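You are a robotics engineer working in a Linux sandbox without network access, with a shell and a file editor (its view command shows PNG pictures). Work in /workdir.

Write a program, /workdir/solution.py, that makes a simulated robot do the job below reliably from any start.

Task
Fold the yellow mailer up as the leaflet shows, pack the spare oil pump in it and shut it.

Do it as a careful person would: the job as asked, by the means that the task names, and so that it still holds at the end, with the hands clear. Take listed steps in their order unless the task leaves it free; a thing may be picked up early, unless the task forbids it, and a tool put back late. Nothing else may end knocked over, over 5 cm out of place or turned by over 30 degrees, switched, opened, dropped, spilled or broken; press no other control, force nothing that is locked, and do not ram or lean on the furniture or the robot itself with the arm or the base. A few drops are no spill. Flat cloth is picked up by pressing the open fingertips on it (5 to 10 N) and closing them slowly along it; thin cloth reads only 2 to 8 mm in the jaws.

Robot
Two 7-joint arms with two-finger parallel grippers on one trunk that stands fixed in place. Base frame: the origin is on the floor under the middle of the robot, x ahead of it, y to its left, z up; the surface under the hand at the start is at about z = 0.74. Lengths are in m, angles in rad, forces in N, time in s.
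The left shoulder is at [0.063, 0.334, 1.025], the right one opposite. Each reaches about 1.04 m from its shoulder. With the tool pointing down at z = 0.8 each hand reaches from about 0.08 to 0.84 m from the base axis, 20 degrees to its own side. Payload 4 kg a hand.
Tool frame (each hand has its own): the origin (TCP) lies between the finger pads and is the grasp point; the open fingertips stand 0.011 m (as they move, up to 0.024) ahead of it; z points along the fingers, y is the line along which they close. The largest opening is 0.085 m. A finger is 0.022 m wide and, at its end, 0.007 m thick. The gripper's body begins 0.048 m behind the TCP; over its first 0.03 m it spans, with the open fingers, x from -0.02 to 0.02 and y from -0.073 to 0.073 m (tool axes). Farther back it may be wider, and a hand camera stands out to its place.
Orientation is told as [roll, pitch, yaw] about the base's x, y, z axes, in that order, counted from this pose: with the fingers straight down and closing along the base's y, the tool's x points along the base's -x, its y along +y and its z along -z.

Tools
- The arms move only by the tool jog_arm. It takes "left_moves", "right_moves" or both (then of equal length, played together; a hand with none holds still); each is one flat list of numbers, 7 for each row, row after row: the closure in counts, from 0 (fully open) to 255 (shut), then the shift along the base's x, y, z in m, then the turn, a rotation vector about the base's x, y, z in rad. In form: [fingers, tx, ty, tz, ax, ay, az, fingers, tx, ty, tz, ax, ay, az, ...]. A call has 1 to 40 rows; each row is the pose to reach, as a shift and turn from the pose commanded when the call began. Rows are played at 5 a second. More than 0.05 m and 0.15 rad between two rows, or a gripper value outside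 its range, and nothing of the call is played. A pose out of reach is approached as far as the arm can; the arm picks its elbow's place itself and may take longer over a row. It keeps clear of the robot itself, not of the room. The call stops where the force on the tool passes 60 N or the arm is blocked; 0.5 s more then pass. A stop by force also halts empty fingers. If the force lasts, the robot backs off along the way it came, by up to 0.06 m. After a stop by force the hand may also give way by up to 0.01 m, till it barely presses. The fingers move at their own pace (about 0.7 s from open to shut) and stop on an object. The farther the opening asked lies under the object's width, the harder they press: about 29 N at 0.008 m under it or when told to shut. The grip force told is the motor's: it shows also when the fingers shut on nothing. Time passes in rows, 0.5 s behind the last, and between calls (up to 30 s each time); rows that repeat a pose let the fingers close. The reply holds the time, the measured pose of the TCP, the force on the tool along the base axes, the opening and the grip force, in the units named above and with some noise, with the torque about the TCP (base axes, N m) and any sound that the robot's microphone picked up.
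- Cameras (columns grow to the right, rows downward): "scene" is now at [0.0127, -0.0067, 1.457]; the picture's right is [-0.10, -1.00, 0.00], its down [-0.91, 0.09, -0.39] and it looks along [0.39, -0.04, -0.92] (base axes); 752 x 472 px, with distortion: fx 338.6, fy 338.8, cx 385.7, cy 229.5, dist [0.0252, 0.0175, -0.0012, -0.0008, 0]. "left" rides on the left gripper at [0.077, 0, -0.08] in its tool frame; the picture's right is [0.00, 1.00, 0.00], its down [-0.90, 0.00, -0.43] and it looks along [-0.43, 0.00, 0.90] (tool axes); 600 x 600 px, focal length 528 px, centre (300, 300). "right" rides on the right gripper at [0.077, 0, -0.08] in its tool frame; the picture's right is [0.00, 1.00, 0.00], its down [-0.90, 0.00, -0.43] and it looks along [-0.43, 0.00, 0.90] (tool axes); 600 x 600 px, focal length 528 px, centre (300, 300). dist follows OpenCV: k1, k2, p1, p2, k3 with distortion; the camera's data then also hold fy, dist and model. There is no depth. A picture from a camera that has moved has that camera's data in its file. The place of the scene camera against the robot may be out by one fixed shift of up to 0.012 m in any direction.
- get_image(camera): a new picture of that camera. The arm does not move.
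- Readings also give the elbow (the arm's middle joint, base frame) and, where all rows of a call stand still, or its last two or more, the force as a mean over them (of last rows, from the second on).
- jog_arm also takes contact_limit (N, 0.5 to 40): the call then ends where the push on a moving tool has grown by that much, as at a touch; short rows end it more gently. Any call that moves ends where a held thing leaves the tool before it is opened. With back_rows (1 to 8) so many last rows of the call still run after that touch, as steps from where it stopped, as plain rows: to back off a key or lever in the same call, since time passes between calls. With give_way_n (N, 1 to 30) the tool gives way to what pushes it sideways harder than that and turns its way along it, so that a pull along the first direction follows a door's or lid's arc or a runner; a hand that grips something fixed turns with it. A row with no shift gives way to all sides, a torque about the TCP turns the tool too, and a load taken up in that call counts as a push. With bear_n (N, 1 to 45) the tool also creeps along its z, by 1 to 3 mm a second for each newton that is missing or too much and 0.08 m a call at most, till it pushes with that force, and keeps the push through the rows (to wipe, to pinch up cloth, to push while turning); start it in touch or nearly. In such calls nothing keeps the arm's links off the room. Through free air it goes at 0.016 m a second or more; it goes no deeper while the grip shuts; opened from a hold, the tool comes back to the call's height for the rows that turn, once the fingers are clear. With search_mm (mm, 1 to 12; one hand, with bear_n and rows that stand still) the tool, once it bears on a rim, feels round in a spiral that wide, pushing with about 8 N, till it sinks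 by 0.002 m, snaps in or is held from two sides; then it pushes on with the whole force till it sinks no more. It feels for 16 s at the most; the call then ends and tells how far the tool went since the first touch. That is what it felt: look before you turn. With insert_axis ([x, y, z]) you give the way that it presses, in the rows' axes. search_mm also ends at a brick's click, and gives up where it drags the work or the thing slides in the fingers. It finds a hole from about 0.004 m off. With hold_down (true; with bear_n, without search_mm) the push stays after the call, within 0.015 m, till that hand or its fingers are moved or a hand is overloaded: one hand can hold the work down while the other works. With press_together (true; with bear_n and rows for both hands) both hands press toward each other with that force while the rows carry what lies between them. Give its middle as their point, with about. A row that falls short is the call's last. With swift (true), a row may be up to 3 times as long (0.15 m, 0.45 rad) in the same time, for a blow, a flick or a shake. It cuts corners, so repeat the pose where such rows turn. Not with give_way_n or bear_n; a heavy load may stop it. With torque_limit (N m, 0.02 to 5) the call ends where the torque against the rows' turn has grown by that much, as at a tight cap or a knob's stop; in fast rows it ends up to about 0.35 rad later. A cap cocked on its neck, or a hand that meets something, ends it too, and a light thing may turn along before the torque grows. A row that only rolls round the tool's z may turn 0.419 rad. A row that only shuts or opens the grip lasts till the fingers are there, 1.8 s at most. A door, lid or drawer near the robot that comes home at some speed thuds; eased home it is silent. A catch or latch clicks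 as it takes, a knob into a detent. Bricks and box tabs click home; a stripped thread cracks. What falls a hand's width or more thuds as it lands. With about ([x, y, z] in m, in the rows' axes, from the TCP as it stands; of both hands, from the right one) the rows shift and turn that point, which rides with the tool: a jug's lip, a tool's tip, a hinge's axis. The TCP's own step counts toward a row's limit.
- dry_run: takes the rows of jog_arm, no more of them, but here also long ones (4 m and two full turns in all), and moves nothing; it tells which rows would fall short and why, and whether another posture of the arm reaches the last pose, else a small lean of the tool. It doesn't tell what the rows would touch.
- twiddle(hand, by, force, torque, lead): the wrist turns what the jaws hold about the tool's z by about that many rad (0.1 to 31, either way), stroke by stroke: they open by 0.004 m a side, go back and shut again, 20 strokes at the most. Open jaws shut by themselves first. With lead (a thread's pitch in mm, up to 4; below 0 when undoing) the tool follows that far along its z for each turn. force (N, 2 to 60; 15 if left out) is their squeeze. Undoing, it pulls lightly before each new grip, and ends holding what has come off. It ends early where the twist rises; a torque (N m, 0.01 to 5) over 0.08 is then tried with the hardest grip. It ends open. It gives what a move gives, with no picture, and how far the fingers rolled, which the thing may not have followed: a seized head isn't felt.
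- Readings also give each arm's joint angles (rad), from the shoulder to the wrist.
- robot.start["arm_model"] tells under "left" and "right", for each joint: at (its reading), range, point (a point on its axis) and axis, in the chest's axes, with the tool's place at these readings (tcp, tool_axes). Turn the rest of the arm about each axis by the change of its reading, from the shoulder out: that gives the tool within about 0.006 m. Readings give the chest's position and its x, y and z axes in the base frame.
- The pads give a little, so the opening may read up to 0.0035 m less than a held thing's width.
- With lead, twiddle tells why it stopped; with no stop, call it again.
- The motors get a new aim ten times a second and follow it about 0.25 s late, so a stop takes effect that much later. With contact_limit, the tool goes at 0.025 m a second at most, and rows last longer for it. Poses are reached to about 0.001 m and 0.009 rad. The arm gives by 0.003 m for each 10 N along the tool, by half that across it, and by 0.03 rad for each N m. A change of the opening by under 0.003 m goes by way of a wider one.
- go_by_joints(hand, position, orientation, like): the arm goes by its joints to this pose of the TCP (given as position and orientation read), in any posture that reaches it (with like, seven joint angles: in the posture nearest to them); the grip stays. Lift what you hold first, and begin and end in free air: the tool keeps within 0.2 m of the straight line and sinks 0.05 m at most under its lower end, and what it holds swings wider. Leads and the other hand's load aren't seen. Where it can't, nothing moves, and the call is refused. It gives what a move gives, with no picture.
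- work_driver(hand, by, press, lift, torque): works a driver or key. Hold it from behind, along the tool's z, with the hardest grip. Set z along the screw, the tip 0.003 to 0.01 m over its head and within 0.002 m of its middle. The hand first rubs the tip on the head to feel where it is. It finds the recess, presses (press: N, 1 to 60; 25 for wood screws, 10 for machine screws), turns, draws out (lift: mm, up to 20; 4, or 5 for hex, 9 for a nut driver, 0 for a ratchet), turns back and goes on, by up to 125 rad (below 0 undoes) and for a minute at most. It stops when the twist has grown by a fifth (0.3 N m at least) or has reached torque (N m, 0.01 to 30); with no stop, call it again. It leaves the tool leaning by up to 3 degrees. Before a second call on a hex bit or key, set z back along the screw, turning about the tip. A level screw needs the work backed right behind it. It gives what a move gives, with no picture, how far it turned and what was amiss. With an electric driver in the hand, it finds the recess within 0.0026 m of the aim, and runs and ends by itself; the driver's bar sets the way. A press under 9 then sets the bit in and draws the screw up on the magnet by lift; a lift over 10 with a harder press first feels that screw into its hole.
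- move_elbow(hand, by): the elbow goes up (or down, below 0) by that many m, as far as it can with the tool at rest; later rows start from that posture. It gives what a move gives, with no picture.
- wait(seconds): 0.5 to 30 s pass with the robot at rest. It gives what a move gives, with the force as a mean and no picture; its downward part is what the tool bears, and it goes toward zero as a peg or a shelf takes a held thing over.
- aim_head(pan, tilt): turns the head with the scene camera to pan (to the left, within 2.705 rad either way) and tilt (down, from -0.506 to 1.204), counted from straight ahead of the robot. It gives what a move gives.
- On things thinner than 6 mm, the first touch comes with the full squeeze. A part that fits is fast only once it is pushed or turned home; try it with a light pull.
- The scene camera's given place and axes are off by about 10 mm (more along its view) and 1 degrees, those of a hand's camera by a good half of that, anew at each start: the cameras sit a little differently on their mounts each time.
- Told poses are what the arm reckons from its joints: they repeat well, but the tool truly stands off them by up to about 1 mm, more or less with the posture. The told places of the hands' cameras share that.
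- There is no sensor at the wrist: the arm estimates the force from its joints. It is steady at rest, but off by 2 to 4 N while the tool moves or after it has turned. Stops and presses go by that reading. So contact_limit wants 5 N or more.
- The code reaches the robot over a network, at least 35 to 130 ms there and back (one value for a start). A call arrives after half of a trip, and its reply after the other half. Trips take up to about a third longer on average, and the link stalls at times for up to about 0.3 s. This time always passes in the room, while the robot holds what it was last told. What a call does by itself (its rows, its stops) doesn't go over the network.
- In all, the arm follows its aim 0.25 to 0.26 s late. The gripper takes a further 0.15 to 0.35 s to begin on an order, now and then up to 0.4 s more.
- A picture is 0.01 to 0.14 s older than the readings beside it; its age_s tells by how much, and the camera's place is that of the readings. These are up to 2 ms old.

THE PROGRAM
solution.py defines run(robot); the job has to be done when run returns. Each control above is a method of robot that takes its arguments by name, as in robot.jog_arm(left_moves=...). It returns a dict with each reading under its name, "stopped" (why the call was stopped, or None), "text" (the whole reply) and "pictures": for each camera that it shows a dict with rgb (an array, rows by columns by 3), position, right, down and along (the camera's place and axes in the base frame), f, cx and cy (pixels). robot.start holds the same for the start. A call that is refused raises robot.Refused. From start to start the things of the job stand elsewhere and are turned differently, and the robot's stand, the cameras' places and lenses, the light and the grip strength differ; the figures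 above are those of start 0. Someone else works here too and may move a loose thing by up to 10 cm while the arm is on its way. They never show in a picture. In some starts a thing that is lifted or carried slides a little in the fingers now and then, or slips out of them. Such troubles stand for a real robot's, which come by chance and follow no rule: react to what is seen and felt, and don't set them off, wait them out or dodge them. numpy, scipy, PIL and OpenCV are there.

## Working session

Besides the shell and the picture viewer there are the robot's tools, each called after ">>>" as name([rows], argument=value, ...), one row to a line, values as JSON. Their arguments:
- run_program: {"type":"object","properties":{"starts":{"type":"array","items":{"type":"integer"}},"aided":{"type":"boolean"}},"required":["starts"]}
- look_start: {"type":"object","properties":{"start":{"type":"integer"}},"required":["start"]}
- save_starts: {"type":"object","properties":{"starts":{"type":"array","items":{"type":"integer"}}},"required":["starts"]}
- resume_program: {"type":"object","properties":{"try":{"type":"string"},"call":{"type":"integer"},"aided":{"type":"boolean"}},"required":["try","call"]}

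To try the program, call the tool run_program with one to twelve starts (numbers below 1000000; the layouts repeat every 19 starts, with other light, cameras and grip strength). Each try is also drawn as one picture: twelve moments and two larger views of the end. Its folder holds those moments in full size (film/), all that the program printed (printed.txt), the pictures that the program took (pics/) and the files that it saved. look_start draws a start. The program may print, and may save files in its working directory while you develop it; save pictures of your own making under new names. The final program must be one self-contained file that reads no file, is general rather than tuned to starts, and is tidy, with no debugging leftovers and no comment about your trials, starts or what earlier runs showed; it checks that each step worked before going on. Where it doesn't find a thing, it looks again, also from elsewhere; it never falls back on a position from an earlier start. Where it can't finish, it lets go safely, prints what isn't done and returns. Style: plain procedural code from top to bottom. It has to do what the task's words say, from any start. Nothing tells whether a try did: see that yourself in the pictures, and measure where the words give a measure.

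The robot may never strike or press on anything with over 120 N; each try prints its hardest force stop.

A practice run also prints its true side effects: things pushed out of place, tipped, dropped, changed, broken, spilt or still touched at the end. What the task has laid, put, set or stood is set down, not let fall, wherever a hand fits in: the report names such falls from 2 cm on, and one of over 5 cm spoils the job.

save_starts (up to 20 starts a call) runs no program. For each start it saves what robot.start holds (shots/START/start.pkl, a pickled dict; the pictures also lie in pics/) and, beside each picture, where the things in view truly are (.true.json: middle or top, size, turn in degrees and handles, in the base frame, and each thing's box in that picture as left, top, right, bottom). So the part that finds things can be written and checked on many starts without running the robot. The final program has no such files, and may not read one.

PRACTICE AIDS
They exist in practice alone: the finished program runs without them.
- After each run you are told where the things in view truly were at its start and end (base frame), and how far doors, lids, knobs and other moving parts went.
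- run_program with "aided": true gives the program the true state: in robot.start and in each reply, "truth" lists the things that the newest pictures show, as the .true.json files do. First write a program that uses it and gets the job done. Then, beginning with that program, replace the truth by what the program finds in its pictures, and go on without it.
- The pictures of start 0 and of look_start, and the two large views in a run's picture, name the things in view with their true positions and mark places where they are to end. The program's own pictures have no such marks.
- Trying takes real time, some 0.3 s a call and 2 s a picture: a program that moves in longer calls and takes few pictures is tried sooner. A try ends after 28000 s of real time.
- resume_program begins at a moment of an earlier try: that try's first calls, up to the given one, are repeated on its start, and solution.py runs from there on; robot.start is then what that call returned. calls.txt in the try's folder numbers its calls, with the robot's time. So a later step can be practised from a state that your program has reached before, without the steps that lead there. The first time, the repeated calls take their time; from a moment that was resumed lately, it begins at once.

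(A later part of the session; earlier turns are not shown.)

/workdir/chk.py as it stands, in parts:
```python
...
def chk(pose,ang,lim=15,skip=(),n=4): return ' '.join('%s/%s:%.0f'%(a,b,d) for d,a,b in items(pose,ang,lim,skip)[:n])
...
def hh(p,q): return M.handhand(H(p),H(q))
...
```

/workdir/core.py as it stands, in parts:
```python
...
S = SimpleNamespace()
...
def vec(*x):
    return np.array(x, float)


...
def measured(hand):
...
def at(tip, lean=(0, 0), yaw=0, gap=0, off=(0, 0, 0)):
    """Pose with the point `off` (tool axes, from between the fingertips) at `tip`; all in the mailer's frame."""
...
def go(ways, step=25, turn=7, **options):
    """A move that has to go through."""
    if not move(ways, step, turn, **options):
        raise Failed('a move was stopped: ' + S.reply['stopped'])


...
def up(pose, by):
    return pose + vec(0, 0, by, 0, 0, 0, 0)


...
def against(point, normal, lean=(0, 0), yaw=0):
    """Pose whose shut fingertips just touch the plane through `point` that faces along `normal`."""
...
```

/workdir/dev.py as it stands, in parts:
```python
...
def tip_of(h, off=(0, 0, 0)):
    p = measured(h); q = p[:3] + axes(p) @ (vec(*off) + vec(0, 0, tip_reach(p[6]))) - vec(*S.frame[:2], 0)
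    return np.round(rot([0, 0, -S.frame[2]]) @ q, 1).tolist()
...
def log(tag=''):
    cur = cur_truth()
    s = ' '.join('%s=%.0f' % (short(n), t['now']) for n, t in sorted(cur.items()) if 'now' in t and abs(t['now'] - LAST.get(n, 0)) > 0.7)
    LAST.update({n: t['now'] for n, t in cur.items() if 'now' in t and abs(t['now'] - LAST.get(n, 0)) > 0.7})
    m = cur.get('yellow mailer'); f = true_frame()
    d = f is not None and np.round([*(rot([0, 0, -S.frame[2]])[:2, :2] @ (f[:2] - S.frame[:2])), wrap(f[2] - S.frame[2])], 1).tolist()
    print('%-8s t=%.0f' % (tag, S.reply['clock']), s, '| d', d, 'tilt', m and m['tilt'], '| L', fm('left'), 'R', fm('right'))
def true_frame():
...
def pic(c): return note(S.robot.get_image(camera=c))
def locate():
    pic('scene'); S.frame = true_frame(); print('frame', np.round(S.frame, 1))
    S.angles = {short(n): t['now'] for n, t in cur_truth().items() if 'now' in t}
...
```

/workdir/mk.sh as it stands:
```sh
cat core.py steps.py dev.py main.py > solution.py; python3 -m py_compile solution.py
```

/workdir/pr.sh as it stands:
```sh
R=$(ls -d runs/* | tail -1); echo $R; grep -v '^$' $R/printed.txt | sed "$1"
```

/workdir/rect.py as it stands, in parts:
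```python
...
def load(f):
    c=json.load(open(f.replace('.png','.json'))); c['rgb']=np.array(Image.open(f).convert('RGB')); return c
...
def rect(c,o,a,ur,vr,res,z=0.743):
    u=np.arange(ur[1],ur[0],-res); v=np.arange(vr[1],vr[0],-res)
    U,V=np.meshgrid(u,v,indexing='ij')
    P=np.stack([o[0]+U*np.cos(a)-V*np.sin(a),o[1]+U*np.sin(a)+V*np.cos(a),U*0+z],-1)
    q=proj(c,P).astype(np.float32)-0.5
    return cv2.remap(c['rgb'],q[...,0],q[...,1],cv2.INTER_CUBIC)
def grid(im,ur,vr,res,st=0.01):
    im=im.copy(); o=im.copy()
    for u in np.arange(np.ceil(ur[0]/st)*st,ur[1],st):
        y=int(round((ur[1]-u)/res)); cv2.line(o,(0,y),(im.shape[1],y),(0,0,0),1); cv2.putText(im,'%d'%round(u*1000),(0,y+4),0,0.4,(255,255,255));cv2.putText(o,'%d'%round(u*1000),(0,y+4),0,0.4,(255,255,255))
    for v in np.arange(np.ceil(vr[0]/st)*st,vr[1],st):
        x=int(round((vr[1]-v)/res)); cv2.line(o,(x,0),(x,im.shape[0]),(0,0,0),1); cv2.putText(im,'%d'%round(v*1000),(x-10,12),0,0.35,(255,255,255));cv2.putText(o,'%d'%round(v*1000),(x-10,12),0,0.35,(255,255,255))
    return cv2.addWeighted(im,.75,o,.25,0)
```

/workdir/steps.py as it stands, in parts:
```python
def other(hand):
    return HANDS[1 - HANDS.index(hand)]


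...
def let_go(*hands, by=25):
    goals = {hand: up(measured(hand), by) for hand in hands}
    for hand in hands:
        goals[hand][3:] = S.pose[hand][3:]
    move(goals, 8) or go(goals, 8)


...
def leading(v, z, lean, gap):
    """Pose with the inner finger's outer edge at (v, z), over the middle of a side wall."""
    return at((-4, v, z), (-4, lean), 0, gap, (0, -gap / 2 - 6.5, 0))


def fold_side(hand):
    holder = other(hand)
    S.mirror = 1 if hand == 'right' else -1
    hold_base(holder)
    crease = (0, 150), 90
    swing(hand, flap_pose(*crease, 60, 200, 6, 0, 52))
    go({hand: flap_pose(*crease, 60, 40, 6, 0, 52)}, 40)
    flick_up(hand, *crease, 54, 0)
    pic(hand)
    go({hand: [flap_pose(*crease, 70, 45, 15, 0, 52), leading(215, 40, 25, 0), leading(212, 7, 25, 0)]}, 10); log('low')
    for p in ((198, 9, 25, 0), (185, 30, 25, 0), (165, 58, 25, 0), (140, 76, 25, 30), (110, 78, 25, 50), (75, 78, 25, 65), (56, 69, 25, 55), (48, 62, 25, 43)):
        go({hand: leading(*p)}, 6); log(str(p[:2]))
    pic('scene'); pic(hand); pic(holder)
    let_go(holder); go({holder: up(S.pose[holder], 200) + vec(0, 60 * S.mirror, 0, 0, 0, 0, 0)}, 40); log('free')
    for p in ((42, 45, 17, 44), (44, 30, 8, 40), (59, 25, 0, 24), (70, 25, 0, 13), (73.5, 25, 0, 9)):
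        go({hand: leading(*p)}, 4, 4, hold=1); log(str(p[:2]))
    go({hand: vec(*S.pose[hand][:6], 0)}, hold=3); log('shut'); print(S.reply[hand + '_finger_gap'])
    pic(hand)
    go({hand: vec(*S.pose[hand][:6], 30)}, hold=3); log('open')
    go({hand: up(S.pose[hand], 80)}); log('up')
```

>>> resume_program(try="runs/025_start0", call=142, aided=true)

```text
start 0: the program ran to its end; ended at 402 s after 40 calls; force stops 0; side effects: none; picture: runs/026_start0/film.png
truly, at the start (base frame, m): yellow mailer middle [0.459, 0.181, 0.741], turned -92.0 degrees; spare oil pump middle [0.448, -0.183, 0.757], turned 137.0 degrees; yellow mailer inside top [0.463, 0.181, 0.743], turned -92.0 degrees; yellow mailer left inner wall middle [0.466, 0.358, 0.741], turned to 0.0 degrees (shut 90.0, open 0.0); yellow mailer left wall top middle [0.465, 0.328, 0.741], turned to 0.0 degrees (shut 90.0, open 0.0); yellow mailer left outer wall middle [0.464, 0.297, 0.741], turned to -0.0 degrees (shut 90.0, open 0.0); yellow mailer right inner wall middle [0.451, 0.004, 0.741], turned to 0.0 degrees (shut 90.0, open 0.0); yellow mailer left back ear middle [0.546, 0.287, 0.741], turned to 0.0 degrees (shut 90.0, open 0.0); yellow mailer right wall top middle [0.452, 0.035, 0.741], turned to 0.0 degrees (shut 90.0, open 0.0); yellow mailer left front ear middle [0.381, 0.295, 0.741], turned to -0.0 degrees (shut 90.0, open 0.0); yellow mailer left lid wing middle [0.63, 0.271, 0.741], turned to 0.0 degrees (shut 90.0, open 0.0); yellow mailer right back ear middle [0.537, 0.068, 0.741], turned to 0.0 degrees (shut 90.0, open 0.0); yellow mailer right outer wall middle [0.454, 0.065, 0.741], turned to -0.0 degrees (shut 90.0, open 0.0); yellow mailer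 back wall middle [0.543, 0.178, 0.741], turned to -0.0 degrees (shut 90.0, open 0.0); yellow mailer right lid wing middle [0.622, 0.077, 0.741], turned to 0.0 degrees (shut 90.0, open 0.0); yellow mailer front wall middle [0.375, 0.185, 0.741], turned to 0.0 degrees (shut 90.0, open 0.0)
truly, at the end (base frame, m): yellow mailer middle [0.492, -0.164, 0.941], turned 61.0 degrees; spare oil pump middle [0.448, -0.183, 0.757], turned 137.0 degrees; yellow mailer inside top [0.488, -0.164, 0.939], turned 61.0 degrees; yellow mailer left front ear middle [0.454, -0.206, 1.02], turned to 88.4 degrees (shut 90.0, open 0.0); yellow mailer left wall top middle [0.411, -0.201, 1.005], turned to 31.7 degrees (shut 90.0, open 0.0); yellow mailer left outer wall middle [0.433, -0.218, 0.994], turned to 84.0 degrees (shut 90.0, open 0.0); yellow mailer left inner wall middle [0.43, -0.191, 0.99], turned to 101.2 degrees (shut 90.0, open 0.0); yellow mailer front wall middle [0.505, -0.137, 0.999], turned to 83.8 degrees (shut 90.0, open 0.0); yellow mailer left lid wing middle [0.333, -0.185, 0.969], turned to 0.1 degrees (shut 90.0, open 0.0); yellow mailer back wall middle [0.439, -0.159, 0.903], turned to 83.7 degrees (shut 90.0, open 0.0); yellow mailer lid middle [0.375, -0.111, 0.923], turned to -0.6 degrees (shut 90.0, open 0.0); yellow mailer right front ear middle [0.527, -0.074, 0.939], turned to 87.8 degrees (shut 90.0, open 0.0); yellow mailer right back ear middle [0.488, -0.087, 0.883], turned to 88.4 degrees (shut 90.0, open 0.0); yellow mailer tuck flap middle [0.317, -0.064, 0.947], turned to 13.4 degrees (shut 90.0, open 0.0); yellow mailer right outer wall middle [0.541, -0.074, 0.887], turned to 0.9 degrees (shut 90.0, open 0.0); yellow mailer right lid wing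 middle [0.416, -0.035, 0.878], turned to 0.4 degrees (shut 90.0, open 0.0)
truly, parts that move: yellow mailer left inner wall turns from 90 (shut) to 0 (open) degrees: 0 at the start, 0 to 137.6 on the way, 101.2 at the end; yellow mailer left wall top turns from 90 (shut) to 0 (open) degrees: 0 at the start, -1.6 to 58.2 on the way, 31.7 at the end; yellow mailer left outer wall turns from 90 (shut) to 0 (open) degrees: -0 at the start, -0.1 to 90.5 on the way, 84 at the end; yellow mailer right inner wall turns from 90 (shut) to 0 (open) degrees: 0 at the start, 0 to 0.5 on the way, 0.5 at the end; yellow mailer left back ear turns from 90 (shut) to 0 (open) degrees: 0 at the start, 0 to 88.2 on the way, 88.2 at the end; yellow mailer right wall top turns from 90 (shut) to 0 (open) degrees: 0 at the start, -0.6 to 0.8 on the way, 0.8 at the end; yellow mailer left front ear turns from 90 (shut) to 0 (open) degrees: -0 at the start, -0 to 89.9 on the way, 88.4 at the end; yellow mailer left lid wing turns from 90 (shut) to 0 (open) degrees: 0 at the start, 0 to 0.1 on the way, 0.1 at the end
```

```bash
cd /workdir && sh pr.sh 's/tilt 0//' | cut -c1-200
```

```text
runs/026_start0
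frame [452.  130.8 180. ]
frame [452.2 130.7 180. ]
flick    t=360 bw=81 fw=83 lbe=86 lfe=86 liw=40 lwt=11 rbe=89 | d [-1.5, 1.5, 0.2]  | L [5, -11, 26] R [4, 8, 5]
rest     t=363 liw=15 lwt=-0 | d [-1.5, 1.5, 0.2]  | L [5, -4, 25] R [3, -4, -2]
low      t=366  | d [-1.7, 1.5, 0.1]  | L [4, -4, 25] R [3, -2, -2]
(198, 9) t=367 liw=17 | d [-1.7, 1.3, 0.1]  | L [4, -4, 25] R [4, 6, -3]
(185, 30) t=368 liw=37 lwt=10 | d [-2.2, 0.3, 0.2]  | L [4, -6, 25] R [2, 3, -2]
(165, 58) t=370 liw=46 low=13 lwt=14 | d [-2.2, 0.3, 0.2]  | L [4, -6, 25] R [4, -1, -3]
(140, 76) t=371 liw=53 low=29 lwt=13 | d [-2.2, 0.3, 0.2]  | L [4, -6, 25] R [4, -1, -4]
(110, 78) t=373 liw=71 low=40 | d [-2.2, 0.3, 0.2]  | L [4, -7, 26] R [2, -1, 0]
(75, 78) t=375 liw=79 low=65 lwt=11 | d [-2.2, 0.3, 0.2]  | L [4, -6, 26] R [4, -2, 0]
(56, 69) t=377 lbe=87 lfe=87 liw=86 low=78 | d [-2.2, 0.3, 0.2]  | L [4, -6, 26] R [4, -1, -2]
(48, 62) t=378 lbe=88 lfe=88 liw=93 low=84 lwt=10 | d [-2.5, 0.3, 0.2]  | L [4, -6, 26] R [2, -1, -2]
free     t=382 liw=94 rfe=88 tf=14 | d [-2.2, -0.3, 0.2]  | L [0, -5, 2] R [3, -1, -1]
(42, 45) t=384 liw=111 low=86 | d [-2.2, -1.0, 0.2]  | L [-1, -3, 2] R [4, -2, -2]
(44, 30) t=386 bw=82 liw=123 low=84 lwt=2 | d [-2.7, 1.0, 0.0] tilt 2 | L [0, -3, 2] R [4, -2, 0]
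(59, 25) t=388 bw=83 liw=130 low=86 lwt=-2 row=1 | d [-2.7, 7.5, 0.0]  | L [0, -3, 3] R [3, -1, -2]
(70, 25) t=390 bw=84 fw=84 lfe=90 liw=138 low=90 lwt=14 row=-0 | d [-3.2, 8.3, -0.2] tilt 2 | L [0, -3, 3] R [5, -1, -3]
(73.5, 25) t=391 liw=126 lwt=47 | d [-3.2, 2.5, -0.7] tilt 2 | L [0, -4, 3] R [3, -3, -3]
shut     t=393 liw=121 lwt=58 | d [-3.2, -0.0, -0.2] tilt 2 | L [1, -4, 3] R [4, -3, -4]
0.0091
open     t=395 lfe=89 liw=113 low=88 lwt=40 row=2 | d [-3.7, 10.0, -1.1] tilt 2 | L [1, -4, 3] R [4, -2, -3]
up       t=397 liw=110 low=87 lwt=36 | d [-36.2, 16.0, -7.3] tilt 54 | L [1, -4, 3] R [5, -3, -2]
frame [ 491.7 -164.3  146.5]
end      t=402 lfe=88 liw=101 low=84 lwt=32 row=1 rwt=1 | d [0.0, 0.0, 0.0] tilt 70 | L [1, -3, 4] R [6, 1, -4]
```

```bash
cd /workdir && sed -n '165,183p' runs/026_start0/calls.txt | tr '\n' ';'; ls runs/026_start0/pics | tr '\n' ' '; cat mont.py | head -20
```

```text
165 377.9 s get_image;166 378.0 s get_image;167 378.1 s get_image;168 379.7 s jog_arm;169 382.2 s jog_arm;170 384.3 s jog_arm;171 386.2 s jog_arm;172 388.1 s jog_arm;173 390.1 s jog_arm;174 391.2 s jog_arm;175 392.6 s jog_arm;176 392.9 s get_image;177 394.7 s jog_arm;178 396.8 s jog_arm;179 398.4 s jog_arm;180 400.0 s go_by_joints;181 402.2 s go_by_joints;182 402.3 s get_image;183_scene.json 183_scene.png 188_scene.json 188_scene.png 195_right.json 195_right.png 206_scene.json 206_scene.png 207_right.json 207_right.png 208_left.json 208_left.png 217_right.json 217_right.png 224_scene.json 224_scene.png import sys
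from PIL import Image
def mont(out,files,cols=3,rot=0,scale=1):
    ims=[Image.open(f).convert('RGB') for f in files]
    if rot: ims=[i.rotate(rot) for i in ims]
    if scale!=1: ims=[i.resize((int(i.width*scale),int(i.height*scale)),Image.LANCZOS) for i in ims]
    w=max(i.width for i in ims);h=max(i.height for i in ims)
    M=Image.new('RGB',(w*min(cols,len(ims)),h*((len(ims)+cols-1)//cols)))
    for j,im in enumerate(ims): M.paste(im,((j%cols)*w,(j//cols)*h))
    M.save(out)
if __name__=='__main__':
    mont(sys.argv[1],sys.argv[5:],int(sys.argv[2]),int(sys.argv[3]),float(sys.argv[4]))
```

```bash
cd /workdir && P=runs/026_start0/pics; python3 mont.py v/a.png 3 0 0.8 $P/188_scene.png $P/195_right.png $P/206_scene.png $P/207_right.png $P/208_left.png $P/217_right.png
cat > main.py <<'E'
def main():
    hand='right'; pic('scene'); S.frame=true_frame()
    S.pose[hand][5]=180; S.pose[hand][6]=0
    log('shut')
    for k in range(10):
        go({hand: up(S.pose[hand],-2.5)}, hold=2); log('down %d'%k); print('  ', tip_of(hand), S.reply['right_finger_gap'])
    go({hand: up(measured(hand),0)*[1,1,1,1,1,1,0]}, hold=2); log('relax')
    go({hand: vec(*S.pose[hand][:6], 60)}, hold=3); log('open')
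    go({hand: up(S.pose[hand], 80)}); log('up')
    pic(hand)
E
sh mk.sh
```

```text
(no output)
```

View /workdir/v/a.png

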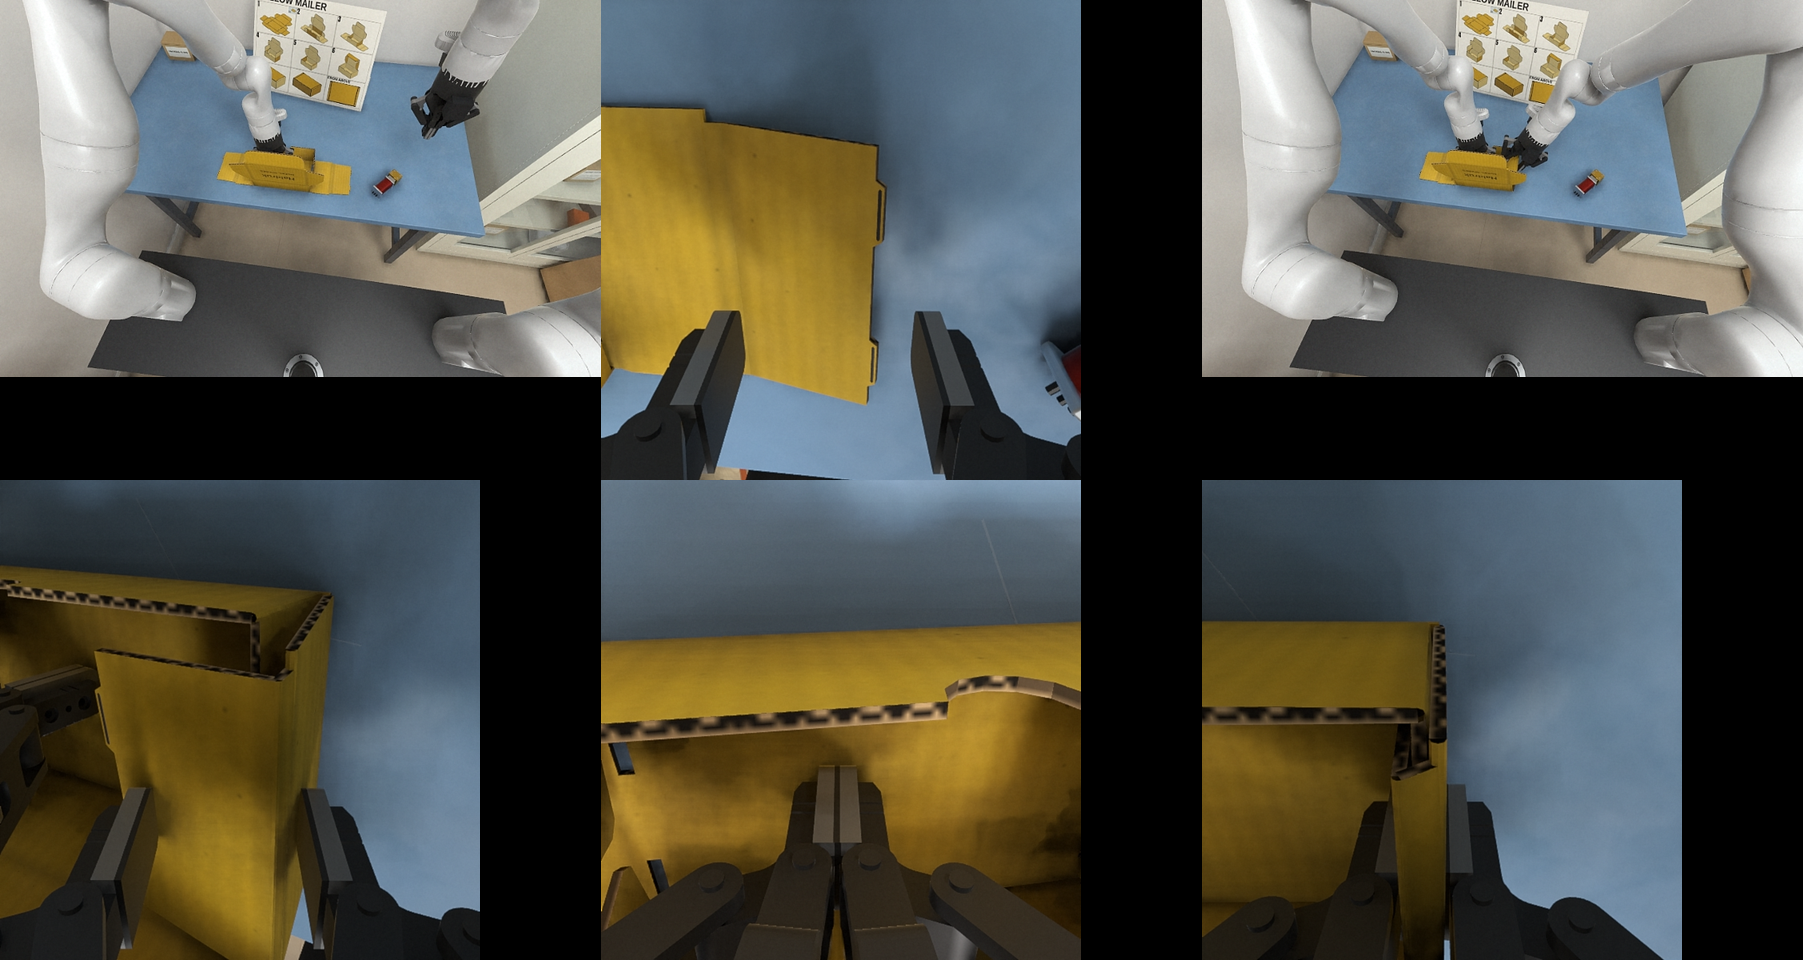

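>>> resume_program(try="runs/026_start0", call=175, aided=true)

```text
start 0: the program ran to its end; ended at 410 s after 15 calls; force stops 0; side effects: none; picture: runs/027_start0/film.png
truly, at the start (base frame, m): yellow mailer middle [0.459, 0.181, 0.741], turned -92.0 degrees; spare oil pump middle [0.448, -0.183, 0.757], turned 137.0 degrees; yellow mailer inside top [0.463, 0.181, 0.743], turned -92.0 degrees; yellow mailer left inner wall middle [0.466, 0.358, 0.741], turned to 0.0 degrees (shut 90.0, open 0.0); yellow mailer left wall top middle [0.465, 0.328, 0.741], turned to 0.0 degrees (shut 90.0, open 0.0); yellow mailer left outer wall middle [0.464, 0.297, 0.741], turned to -0.0 degrees (shut 90.0, open 0.0); yellow mailer right inner wall middle [0.451, 0.004, 0.741], turned to 0.0 degrees (shut 90.0, open 0.0); yellow mailer left back ear middle [0.546, 0.287, 0.741], turned to 0.0 degrees (shut 90.0, open 0.0); yellow mailer right wall top middle [0.452, 0.035, 0.741], turned to 0.0 degrees (shut 90.0, open 0.0); yellow mailer left front ear middle [0.381, 0.295, 0.741], turned to -0.0 degrees (shut 90.0, open 0.0); yellow mailer left lid wing middle [0.63, 0.271, 0.741], turned to 0.0 degrees (shut 90.0, open 0.0); yellow mailer right back ear middle [0.537, 0.068, 0.741], turned to 0.0 degrees (shut 90.0, open 0.0); yellow mailer right outer wall middle [0.454, 0.065, 0.741], turned to -0.0 degrees (shut 90.0, open 0.0); yellow mailer back wall middle [0.543, 0.178, 0.741], turned to -0.0 degrees (shut 90.0, open 0.0); yellow mailer right lid wing middle [0.622, 0.077, 0.741], turned to 0.0 degrees (shut 90.0, open 0.0); yellow mailer front wall middle [0.375, 0.185, 0.741], turned to 0.0 degrees (shut 90.0, open 0.0)
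truly, at the end (base frame, m): yellow mailer middle [0.455, 0.137, 0.741], turned 90.0 degrees; spare oil pump middle [0.448, -0.183, 0.757], turned 137.0 degrees; yellow mailer inside top [0.451, 0.137, 0.743], turned 90.0 degrees; yellow mailer left inner wall middle [0.455, 0.04, 0.8], turned to 76.3 degrees (shut 90.0, open 0.0); yellow mailer left lid wing middle [0.387, 0.04, 0.852], turned to 0.1 degrees (shut 90.0, open 0.0); yellow mailer left wall top middle [0.455, 0.014, 0.788], turned to 33.8 degrees (shut 90.0, open 0.0); yellow mailer left front ear middle [0.489, 0.05, 0.77], turned to 86.1 degrees (shut 90.0, open 0.0); yellow mailer left outer wall middle [0.455, 0.031, 0.763], turned to 52.0 degrees (shut 90.0, open 0.0); yellow mailer lid middle [0.388, 0.137, 0.851], turned to 0.4 degrees (shut 90.0, open 0.0); yellow mailer tuck flap middle [0.386, 0.137, 0.929], turned to 13.6 degrees (shut 90.0, open 0.0); yellow mailer front wall middle [0.514, 0.137, 0.769], turned to 84.4 degrees (shut 90.0, open 0.0); yellow mailer back wall middle [0.396, 0.137, 0.769], turned to 84.1 degrees (shut 90.0, open 0.0); yellow mailer right lid wing middle [0.388, 0.234, 0.852], turned to 0.4 degrees (shut 90.0, open 0.0); yellow mailer right front ear middle [0.49, 0.222, 0.77], turned to 88.0 degrees (shut 90.0, open 0.0); yellow mailer right back ear middle [0.421, 0.222, 0.77], turned to 88.6 degrees (shut 90.0, open 0.0); yellow mailer right outer wall middle [0.455, 0.253, 0.742], turned to 0.5 degrees (shut 90.0, open 0.0)
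truly, parts that move: yellow mailer left inner wall turns from 90 (shut) to 0 (open) degrees: 0 at the start, 0 to 137.6 on the way, 76.3 at the end; yellow mailer left wall top turns from 90 (shut) to 0 (open) degrees: 0 at the start, -1.6 to 60.3 on the way, 33.8 at the end; yellow mailer left outer wall turns from 90 (shut) to 0 (open) degrees: -0 at the start, -0.1 to 90.5 on the way, 52 at the end; yellow mailer right inner wall turns from 90 (shut) to 0 (open) degrees: 0 at the start, 0 to 0.5 on the way, 0.5 at the end; yellow mailer left back ear turns from 90 (shut) to 0 (open) degrees: 0 at the start, 0 to 89.9 on the way, 85.8 at the end; yellow mailer right wall top turns from 90 (shut) to 0 (open) degrees: 0 at the start, -0.6 to 0 on the way, -0.6 at the end; yellow mailer left front ear turns from 90 (shut) to 0 (open) degrees: -0 at the start, -0 to 89.9 on the way, 86.1 at the end; yellow mailer left lid wing turns from 90 (shut) to 0 (open) degrees: 0 at the start, 0 to 0.1 on the way, 0.1 at the end
```

```bash
cd /workdir && sh pr.sh 's/tilt 0//' | cut -c1-200
```

```text
runs/027_start0
shut     t=393 bw=84 fw=84 lbe=90 lfe=90 liw=121 low=90 lwt=58 rbe=89 rfe=88 tf=14 | d [0.0, 0.0, 0.0] tilt 2 | L [1, -4, 3] R [4, -3, -4]
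down 0   t=394  | d [0.0, 0.0, 0.0] tilt 2 | L [1, -3, 3] R [3, -1, -2]
   [-0.9, 85.0, 23.1] 0.0091
down 1   t=395  | d [0.5, 0.0, 0.0] tilt 2 | L [1, -4, 3] R [4, -3, -2]
   [-0.7, 85.2, 21.1] 0.0091
down 2   t=396  | d [0.0, 0.0, 0.0] tilt 2 | L [2, -3, 3] R [4, -3, -2]
   [-1.0, 84.6, 17.2] 0.0091
down 3   t=398  | d [0.0, 0.0, 0.0] tilt 2 | L [1, -4, 2] R [4, -4, -4]
   [-1.0, 84.7, 15.3] 0.0091
down 4   t=399 liw=120 | d [0.0, 0.0, 0.0] tilt 2 | L [1, -4, 3] R [5, -2, -2]
   [-0.9, 84.9, 12.8] 0.0091
down 5   t=400 lwt=59 | d [0.0, 0.0, 0.0] tilt 1 | L [1, -4, 3] R [4, -3, 0]
   [-1.1, 84.7, 12.2] 0.0091
down 6   t=401  | d [0.0, -0.2, 0.0]  | L [1, -4, 3] R [5, -2, 2]
   [-1.4, 84.6, 11.2] 0.0091
down 7   t=402  | d [0.0, -0.2, 0.0]  | L [0, -4, 3] R [5, -1, 5]
   [-1.5, 84.6, 11.2] 0.0091
down 8   t=404 liw=120 | d [0.0, -0.2, 0.0]  | L [0, -3, 3] R [6, 0, 10]
   [-1.5, 84.5, 11.1] 0.0091
down 9   t=405 lwt=60 | d [0.0, -0.2, 0.0]  | L [0, -3, 3] R [6, 1, 14]
   [-1.5, 84.5, 11.1] 0.0091
relax    t=406  | d [0.0, -0.2, 0.0]  | L [0, -3, 3] R [3, -2, -3]
open     t=408 lbe=86 lfe=86 liw=76 low=58 lwt=34 | d [0.0, -4.0, 0.0]  | L [0, -3, 3] R [3, -2, -3]
up       t=410 low=52 | d [0.0, -6.2, 0.0]  | L [0, -2, 4] R [3, -3, -2]
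```

```bash
cd /workdir && sed -n '186,187p' runs/027_start0/calls.txt; sed -i 's/for k in range(10):/for k in range(8):/; s/go({hand: up(S.pose\[hand\],-2.5)}, hold=2)/move({hand: up(S.pose[hand],-2.2)}, hold=2)/; s/    go({hand: up(measured(hand),0).*/    go({hand: up(S.pose[hand],26)}, 4, hold=2); log("relax")/' main.py && sh mk.sh
```

```text
186 404.9 s jog_arm
187 406.1 s jog_arm
```

>>> resume_program(try="runs/027_start0", call=186, aided=true)

```text
start 0: the program ran to its end; ended at 421 s after 13 calls; force stops 0; side effects: none; picture: runs/028_start0/film.png
truly, at the start (base frame, m): yellow mailer middle [0.459, 0.181, 0.741], turned -92.0 degrees; spare oil pump middle [0.448, -0.183, 0.757], turned 137.0 degrees; yellow mailer inside top [0.463, 0.181, 0.743], turned -92.0 degrees; yellow mailer left inner wall middle [0.466, 0.358, 0.741], turned to 0.0 degrees (shut 90.0, open 0.0); yellow mailer left wall top middle [0.465, 0.328, 0.741], turned to 0.0 degrees (shut 90.0, open 0.0); yellow mailer left outer wall middle [0.464, 0.297, 0.741], turned to -0.0 degrees (shut 90.0, open 0.0); yellow mailer right inner wall middle [0.451, 0.004, 0.741], turned to 0.0 degrees (shut 90.0, open 0.0); yellow mailer left back ear middle [0.546, 0.287, 0.741], turned to 0.0 degrees (shut 90.0, open 0.0); yellow mailer right wall top middle [0.452, 0.035, 0.741], turned to 0.0 degrees (shut 90.0, open 0.0); yellow mailer left front ear middle [0.381, 0.295, 0.741], turned to -0.0 degrees (shut 90.0, open 0.0); yellow mailer left lid wing middle [0.63, 0.271, 0.741], turned to 0.0 degrees (shut 90.0, open 0.0); yellow mailer right back ear middle [0.537, 0.068, 0.741], turned to 0.0 degrees (shut 90.0, open 0.0); yellow mailer right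 outer wall middle [0.454, 0.065, 0.741], turned to -0.0 degrees (shut 90.0, open 0.0); yellow mailer back wall middle [0.543, 0.178, 0.741], turned to -0.0 degrees (shut 90.0, open 0.0); yellow mailer right lid wing middle [0.622, 0.077, 0.741], turned to 0.0 degrees (shut 90.0, open 0.0); yellow mailer front wall middle [0.375, 0.185, 0.741], turned to 0.0 degrees (shut 90.0, open 0.0)
truly, at the end (base frame, m): yellow mailer middle [0.452, 0.136, 0.741], turned 90.0 degrees; spare oil pump middle [0.448, -0.183, 0.757], turned 137.0 degrees; yellow mailer inside top [0.448, 0.136, 0.743], turned 90.0 degrees; yellow mailer left inner wall middle [0.452, 0.04, 0.799], turned to 76.3 degrees (shut 90.0, open 0.0); yellow mailer left wall top middle [0.452, 0.014, 0.788], turned to 35.4 degrees (shut 90.0, open 0.0); yellow mailer left lid wing middle [0.384, 0.039, 0.852], turned to 0.1 degrees (shut 90.0, open 0.0); yellow mailer left front ear middle [0.486, 0.05, 0.77], turned to 86.0 degrees (shut 90.0, open 0.0); yellow mailer left outer wall middle [0.452, 0.031, 0.763], turned to 52.0 degrees (shut 90.0, open 0.0); yellow mailer left back ear middle [0.417, 0.05, 0.77], turned to 85.8 degrees (shut 90.0, open 0.0); yellow mailer lid middle [0.384, 0.136, 0.851], turned to 0.4 degrees (shut 90.0, open 0.0); yellow mailer tuck flap middle [0.382, 0.136, 0.929], turned to 13.5 degrees (shut 90.0, open 0.0); yellow mailer front wall middle [0.511, 0.136, 0.769], turned to 84.4 degrees (shut 90.0, open 0.0); yellow mailer back wall middle [0.392, 0.136, 0.769], turned to 84.0 degrees (shut 90.0, open 0.0); yellow mailer right lid wing middle [0.384, 0.233, 0.852], turned to 0.4 degrees (shut 90.0, open 0.0); yellow mailer right front ear middle [0.486, 0.222,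 0.77], turned to 88.0 degrees (shut 90.0, open 0.0); yellow mailer right back ear middle [0.417, 0.222, 0.77], turned to 88.6 degrees (shut 90.0, open 0.0)
truly, parts that move: yellow mailer left inner wall turns from 90 (shut) to 0 (open) degrees: 0 at the start, 0 to 121.4 on the way, 76.3 at the end; yellow mailer left wall top turns from 90 (shut) to 0 (open) degrees: 0 at the start, 0 to 62.5 on the way, 35.4 at the end; yellow mailer left outer wall turns from 90 (shut) to 0 (open) degrees: -0 at the start, -0 to 90.5 on the way, 52 at the end; yellow mailer right inner wall turns from 90 (shut) to 0 (open) degrees: 0 at the start, 0 to 0 on the way, 0 at the end; yellow mailer left back ear turns from 90 (shut) to 0 (open) degrees: 0 at the start, 0 to 89.9 on the way, 85.8 at the end; yellow mailer right wall top turns from 90 (shut) to 0 (open) degrees: 0 at the start, 0 to 0 on the way, 0 at the end; yellow mailer left front ear turns from 90 (shut) to 0 (open) degrees: -0 at the start, -0 to 89.9 on the way, 86 at the end; yellow mailer left lid wing turns from 90 (shut) to 0 (open) degrees: 0 at the start, 0 to 0.1 on the way, 0.1 at the end
```

```bash
cd /workdir && sh pr.sh 's/tilt 0//' | cut -c1-200
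```

```text
runs/028_start0
shut     t=405 bw=84 fw=84 lbe=90 lfe=90 liw=119 low=90 lwt=60 rbe=89 rfe=88 tf=14 | d [0.0, 0.0, 0.0]  | L [0, -3, 3] R [6, 1, 14]
down 0   t=406  | d [0.0, 0.0, 0.0]  | L [0, -3, 3] R [7, 2, 17]
   [-1.6, 84.6, 10.7] 0.0091
down 1   t=407 liw=119 | d [0.0, 0.0, 0.0]  | L [0, -3, 3] R [8, 3, 21]
   [-1.8, 84.6, 9.8] 0.0091
down 2   t=409 lwt=61 | d [0.0, 0.0, 0.0]  | L [1, -3, 4] R [8, 3, 22]
   [-2.4, 84.6, 7.9] 0.0091
down 3   t=410 liw=118 | d [-0.5, -0.0, 0.0]  | L [0, -3, 4] R [6, 3, 22]
   [-2.7, 84.6, 5.7] 0.0091
down 4   t=411 lwt=62 | d [-0.5, -0.0, 0.0]  | L [0, -3, 4] R [6, 4, 21]
   [-3.0, 84.5, 3.8] 0.0091
down 5   t=412  | d [-0.5, -0.3, 0.0]  | L [0, -3, 4] R [8, 6, 24]
   [-3.0, 84.4, 3.6] 0.0091
down 6   t=413  | d [-0.5, -0.3, 0.0]  | L [0, -3, 4] R [8, 7, 28]
   [-3.2, 84.3, 3.4] 0.0091
down 7   t=415 liw=117 | d [-0.5, -0.8, 0.0]  | L [0, -3, 4] R [9, 8, 32]
   [-3.3, 84.2, 3.4] 0.0091
relax    t=417  | d [1.5, 0.3, 0.0]  | L [1, -3, 4] R [5, -2, -5]
open     t=419 lbe=86 lfe=86 liw=77 low=58 lwt=36 | d [3.5, -3.0, 0.0]  | L [1, -3, 3] R [5, -1, -4]
up       t=421 low=52 | d [3.5, -5.0, 0.0]  | L [1, -3, 4] R [4, -2, -5]
```

```bash
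cd /workdir && cat > t1.py <<'E'
from chk import *
exec(open('steps.py').read())
ang=dict(fw=84,bw=84,tf=14,lfe=90,lbe=90,rfe=90,rbe=90,low=90,lwt=60,liw=120)
w=at((-1,84.7,11),(-4,0),0,9)
for u,lu,lv,yaw in itertools.product((-38,-46),(-5,-15),(-20,-35,-50),(0,90,-90)):
    h=against((u,84.5,61),(0,0,1),(lu,lv),yaw); d=hh(h,w)
    if d[0]>3: print((u,lu,lv,yaw),chk(h,ang,10,('lwt','liw','low'),2),d)
E
python3 t1.py; cat rect.py | head -40
```

```text
import json,numpy as np,cv2
from PIL import Image
def load(f):
    c=json.load(open(f.replace('.png','.json'))); c['rgb']=np.array(Image.open(f).convert('RGB')); return c
def proj(c,P):
    d=P-np.array(c['position']); z=d@np.array(c['along'])
    x=d@np.array(c['right'])/z; y=d@np.array(c['down'])/z
    if 'dist' in c:
        k1,k2,p1,p2,k3=c['dist']; r=x*x+y*y; s=1+k1*r+k2*r*r+k3*r**3
        x,y=x*s+2*p1*x*y+p2*(r+2*x*x), y*s+p1*(r+2*y*y)+2*p2*x*y
    return np.stack([c['cx']+c['f']*x,c['cy']+c.get('fy',c['f'])*y],-1)
def rect(c,o,a,ur,vr,res,z=0.743):
    u=np.arange(ur[1],ur[0],-res); v=np.arange(vr[1],vr[0],-res)
    U,V=np.meshgrid(u,v,indexing='ij')
    P=np.stack([o[0]+U*np.cos(a)-V*np.sin(a),o[1]+U*np.sin(a)+V*np.cos(a),U*0+z],-1)
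    q=proj(c,P).astype(np.float32)-0.5
    return cv2.remap(c['rgb'],q[...,0],q[...,1],cv2.INTER_CUBIC)
def grid(im,ur,vr,res,st=0.01):
    im=im.copy(); o=im.copy()
    for u in np.arange(np.ceil(ur[0]/st)*st,ur[1],st):
        y=int(round((ur[1]-u)/res)); cv2.line(o,(0,y),(im.shape[1],y),(0,0,0),1); cv2.putText(im,'%d'%round(u*1000),(0,y+4),0,0.4,(255,255,255));cv2.putText(o,'%d'%round(u*1000),(0,y+4),0,0.4,(255,255,255))
    for v in np.arange(np.ceil(vr[0]/st)*st,vr[1],st):
        x=int(round((vr[1]-v)/res)); cv2.line(o,(x,0),(x,im.shape[0]),(0,0,0),1); cv2.putText(im,'%d'%round(v*1000),(x-10,12),0,0.35,(255,255,255));cv2.putText(o,'%d'%round(v*1000),(x-10,12),0,0.35,(255,255,255))
    return cv2.addWeighted(im,.75,o,.25,0)
```

```bash
cd /workdir && sed -n '150,158p' runs/026_start0/calls.txt | tr '\n' ';'
python3 - <<'E'
s=open('steps.py').read()
i=s.index("    for p in ((198, 9, 25, 0)")
s=s[:i]+'''    roll_side(hand)


def roll_side(hand):
    holder = other(hand)
    for p in ((198, 9, 25, 0), (185, 30, 25, 0), (165, 56, 25, 0), (148, 60, 25, 0), (129, 60, 25, 20), (113, 68, 25, 20), (95, 72, 25, 20), (77, 71, 25, 20),
              (71, 67, 25, 20), (68, 60, 22, 19), (68, 50, 18, 17)):
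        go({hand: leading(*p)}, 6); log(str(p[:2]))
    pic(hand)
    let_go(holder); go({holder: up(S.pose[holder], 200) + vec(0, 60 * S.mirror, 0, 0, 0, 0, 0)}, 40); log('free')
    for p in ((68, 42, 10, 16), (69, 32, 4, 15), (70, 22, 0, 14), (72, 15, 0, 11)):
        go({hand: leading(*p)}, 4, 4, hold=1); log(str(p[:2]))
    go({hand: vec(*S.pose[hand][:6], 0)}, hold=3); log('shut'); print(S.reply[hand + '_finger_gap'])
    go({hand: up(S.pose[hand], -12)}, 4, hold=2); log('pressed')
    pic(hand)
    go({hand: up(S.pose[hand], 12)}, 4)
    go({hand: vec(*S.pose[hand][:6], 70)}, hold=3); log('open')
    go({hand: up(S.pose[hand], 80)}); log('up')
'''
open('steps.py','w').write(s)
E
cat > main.py <<'E'
def main():
    locate(); S.pose['right'][6]=S.pose['left'][6]=0; print(S.pose)
    roll_side('right')
    p=at((-20,-75,70),(0,0),0,80); go({'left':[up(p,100),p]}); pic('left')
E
sh mk.sh
```

```text
150 354.5 s jog_arm;151 355.5 s jog_arm;152 356.7 s jog_arm;153 359.7 s jog_arm;154 362.8 s jog_arm;155 362.9 s get_image;156 365.5 s jog_arm;157 366.7 s jog_arm;158 368.3 s jog_arm;
```

>>> resume_program(try="runs/026_start0", call=156, aided=true)

```text
start 0: the program ran to its end; ended at 403 s after 27 calls; force stops 0; side effects: none; picture: runs/029_start0/film.png
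truly, at the start (base frame, m): yellow mailer middle [0.459, 0.181, 0.741], turned -92.0 degrees; spare oil pump middle [0.448, -0.183, 0.757], turned 137.0 degrees; yellow mailer inside top [0.463, 0.181, 0.743], turned -92.0 degrees; yellow mailer left inner wall middle [0.466, 0.358, 0.741], turned to 0.0 degrees (shut 90.0, open 0.0); yellow mailer left wall top middle [0.465, 0.328, 0.741], turned to 0.0 degrees (shut 90.0, open 0.0); yellow mailer left outer wall middle [0.464, 0.297, 0.741], turned to -0.0 degrees (shut 90.0, open 0.0); yellow mailer right inner wall middle [0.451, 0.004, 0.741], turned to 0.0 degrees (shut 90.0, open 0.0); yellow mailer left back ear middle [0.546, 0.287, 0.741], turned to 0.0 degrees (shut 90.0, open 0.0); yellow mailer right wall top middle [0.452, 0.035, 0.741], turned to 0.0 degrees (shut 90.0, open 0.0); yellow mailer left front ear middle [0.381, 0.295, 0.741], turned to -0.0 degrees (shut 90.0, open 0.0); yellow mailer left lid wing middle [0.63, 0.271, 0.741], turned to 0.0 degrees (shut 90.0, open 0.0); yellow mailer right back ear middle [0.537, 0.068, 0.741], turned to 0.0 degrees (shut 90.0, open 0.0); yellow mailer right outer wall middle [0.454, 0.065, 0.741], turned to -0.0 degrees (shut 90.0, open 0.0); yellow mailer back wall middle [0.543, 0.178, 0.741], turned to -0.0 degrees (shut 90.0, open 0.0); yellow mailer right lid wing middle [0.622, 0.077, 0.741], turned to 0.0 degrees (shut 90.0, open 0.0); yellow mailer front wall middle [0.375, 0.185, 0.741], turned to 0.0 degrees (shut 90.0, open 0.0)
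truly, at the end (base frame, m): yellow mailer middle [0.455, 0.131, 0.741], turned 89.0 degrees; spare oil pump middle [0.448, -0.183, 0.757], turned 137.0 degrees; yellow mailer inside top [0.451, 0.131, 0.743], turned 89.0 degrees; yellow mailer right front ear middle [0.491, 0.216, 0.77], turned to 88.2 degrees (shut 90.0, open 0.0); yellow mailer right back ear middle [0.421, 0.216, 0.771], turned to 88.8 degrees (shut 90.0, open 0.0); yellow mailer left lid wing middle [0.383, 0.035, 0.852], turned to 0.1 degrees (shut 90.0, open 0.0); yellow mailer right outer wall middle [0.457, 0.247, 0.742], turned to 0.1 degrees (shut 90.0, open 0.0); yellow mailer left front ear middle [0.489, 0.044, 0.77], turned to 86.2 degrees (shut 90.0, open 0.0); yellow mailer front wall middle [0.515, 0.13, 0.769], turned to 83.6 degrees (shut 90.0, open 0.0); yellow mailer left back ear middle [0.419, 0.044, 0.771], turned to 84.8 degrees (shut 90.0, open 0.0); yellow mailer right lid wing middle [0.386, 0.229, 0.852], turned to 0.4 degrees (shut 90.0, open 0.0); yellow mailer right wall top middle [0.457, 0.277, 0.742], turned to -0.6 degrees (shut 90.0, open 0.0); yellow mailer back wall middle [0.395, 0.131, 0.769], turned to 82.4 degrees (shut 90.0, open 0.0); yellow mailer lid middle [0.385, 0.132, 0.851], turned to 0.6 degrees (shut 90.0, open 0.0); yellow mailer left outer wall middle [0.454, 0.015, 0.742], turned to 0.1 degrees (shut 90.0, open 0.0); yellow mailer right inner wall middle [0.458, 0.308, 0.742], turned to 0.5 degrees (shut 90.0, open 0.0)
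truly, parts that move: yellow mailer left inner wall turns from 90 (shut) to 0 (open) degrees: 0 at the start, 0 to 93 on the way, 49.4 at the end; yellow mailer left wall top turns from 90 (shut) to 0 (open) degrees: 0 at the start, -0.4 to 13.4 on the way, -0.1 at the end; yellow mailer left outer wall turns from 90 (shut) to 0 (open) degrees: -0 at the start, -0.1 to 11.3 on the way, 0.1 at the end; yellow mailer right inner wall turns from 90 (shut) to 0 (open) degrees: 0 at the start, 0 to 0.5 on the way, 0.5 at the end; yellow mailer left back ear turns from 90 (shut) to 0 (open) degrees: 0 at the start, 0 to 86.6 on the way, 84.8 at the end; yellow mailer right wall top turns from 90 (shut) to 0 (open) degrees: 0 at the start, -0.6 to 0 on the way, -0.6 at the end; yellow mailer left front ear turns from 90 (shut) to 0 (open) degrees: -0 at the start, -0 to 90.6 on the way, 86.2 at the end; yellow mailer left lid wing turns from 90 (shut) to 0 (open) degrees: 0 at the start, 0 to 0.1 on the way, 0.1 at the end
```

```bash
cd /workdir && sh pr.sh 's/tilt 0//' | cut -c1-200
```

```text
runs/029_start0
frame [453.8 129.2 180.1]
{'left': array([461.9       , 153.2       ,  27.        ,   5.17536152,
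         8.17036567, 179.99184491,   0.        ]), 'right': array([457.1       , -97.5       ,  25.9       ,   4.15104131,
       -24.84030382, 179.75432588,   0.        ])}
(198, 9) t=367 bw=81 fw=83 lbe=86 lfe=86 liw=17 rbe=89 rfe=88 | d [-0.0, -0.2, 0.1]  | L [4, -4, 25] R [4, 3, -2]
(185, 30) t=368 liw=37 lwt=8 | d [-0.5, -0.7, 0.2]  | L [3, -5, 25] R [4, 4, 0]
(165, 56) t=370 liw=46 low=9 lwt=13 | d [-0.5, -0.8, 0.2]  | L [3, -5, 25] R [3, 0, -3]
(148, 60) t=371 liw=67 | d [-0.5, -0.8, 0.2]  | L [3, -5, 25] R [3, 0, -3]
(129, 60) t=373 liw=89 low=11 lwt=13 | d [-0.5, -0.8, 0.2]  | L [3, -6, 25] R [3, 0, -1]
(113, 68) t=374 liw=93 low=2 lwt=8 | d [-0.8, -0.8, 0.2]  | L [3, -5, 25] R [4, -1, -5]
(95, 72) t=376 liw=51 low=0 lwt=-0 | d [-0.8, -0.8, 0.2]  | L [3, -5, 25] R [2, -3, -2]
(77, 71) t=377 liw=50 | d [-0.8, -0.8, 0.2]  | L [3, -5, 25] R [3, -4, -4]
(71, 67) t=378  | d [-0.8, -0.8, 0.2]  | L [3, -5, 25] R [3, -2, -4]
(68, 60) t=380  | d [-0.8, -0.8, 0.2]  | L [3, -5, 26] R [3, -2, -3]
(68, 50) t=381  | d [-0.8, -0.8, 0.2]  | L [3, -5, 26] R [2, -1, -3]
   DRIFT left [ -1.6   1.6 -11.5   0.6  -0.3   0.2   0. ] [462.5 153.5  51.7   5.2   8.2 180.    0. ] [0.293, 0.709, -0.002, 1.831, -0.257, 0.675, -0.091]
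   DRIFT left [ -1.5   0.4 -12.7   0.6  -0.3   0.1   0. ] [462.5 213.5 251.7   5.2   8.2 180.    0. ] [0.197, 0.372, 0.044, 1.634, -0.178, 1.22, -0.089]
free     t=385 tf=14 | d [0.1, -1.1, 0.9]  | L [0, -4, 3] R [4, -4, -3]
(68, 42) t=386  | d [0.1, -1.1, 0.9]  | L [1, -3, 2] R [3, -3, -3]
(69, 32) t=388  | d [0.1, -1.1, 0.9]  | L [1, -3, 3] R [4, -3, -2]
(70, 22) t=390  | d [0.1, -1.1, 0.9]  | L [1, -4, 3] R [4, -3, -3]
(72, 15) t=392  | d [0.1, -1.1, 0.9]  | L [0, -4, 3] R [1, -3, -3]
shut     t=393 lfe=90 | d [-0.9, -1.1, -0.1]  | L [1, -4, 3] R [1, -3, -3]
0.0029
pressed  t=395 bw=83 fw=85 lbe=87 lfe=91 | d [-0.9, -1.1, -0.1]  | L [1, -4, 2] R [8, -1, 13]
open     t=398 bw=82 fw=84 lbe=85 lfe=86 | d [-1.5, -1.5, -1.1]  | L [1, -4, 3] R [4, -4, -3]
up       t=400  | d [-1.5, -1.5, -1.1]  | L [1, -3, 3] R [4, -4, -3]
   DRIFT left [ -1.5   0.9 -11.4   0.7  -0.3  -0.    0.4] [473.7 204.2  82.8   0.    0.  180.1  80. ] [0.351, 0.611, 0.087, 1.871, -0.079, 0.675, -0.218]
```

```bash
cd /workdir && ls runs/029_start0/pics; python3 - <<'E'
from rect import *
import glob
ims=[]
for f in ('021','023','025','028'):
    c=load(f'runs/003_start0/pics/{f}_left.png'); print(c['position'],c['along'])
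c=load(sorted(glob.glob('runs/029_start0/pics/*left.png'))[-1])
a=Image.fromarray(c['rgb'])
c=load('runs/003_start0/pics/023_left.png')
ur=(-.06,.06);vr=(.06,.11)
out=[]
for f in ('021','023','025','028'):
    c=load(f'runs/003_start0/pics/{f}_left.png')
    for vr in ((.07,.1),(-.1,-.07)):
        out.append(grid(rect(c,(.459,.181),np.radians(-2),ur,vr,.0002),ur,vr,.0002)[:600,:150])
Image.fromarray(np.hstack([c2 for c2 in out]+[np.array(a)])).save('v/a.png')
E
```

```text
200_scene.json
200_scene.png
212_right.json
212_right.png
222_right.json
222_right.png
227_left.json
227_left.png
[0.4641, 0.1842, 1.1986] [0.048, -0.0031, -0.9988]
[0.4244, 0.1841, 0.9983] [0.0445, -0.0014, -0.999]
[0.4243, 0.3044, 0.9484] [0.0453, -0.0036, -0.9989]
[0.5839, 0.1835, 0.9976] [0.0442, -0.0017, -0.999]
```

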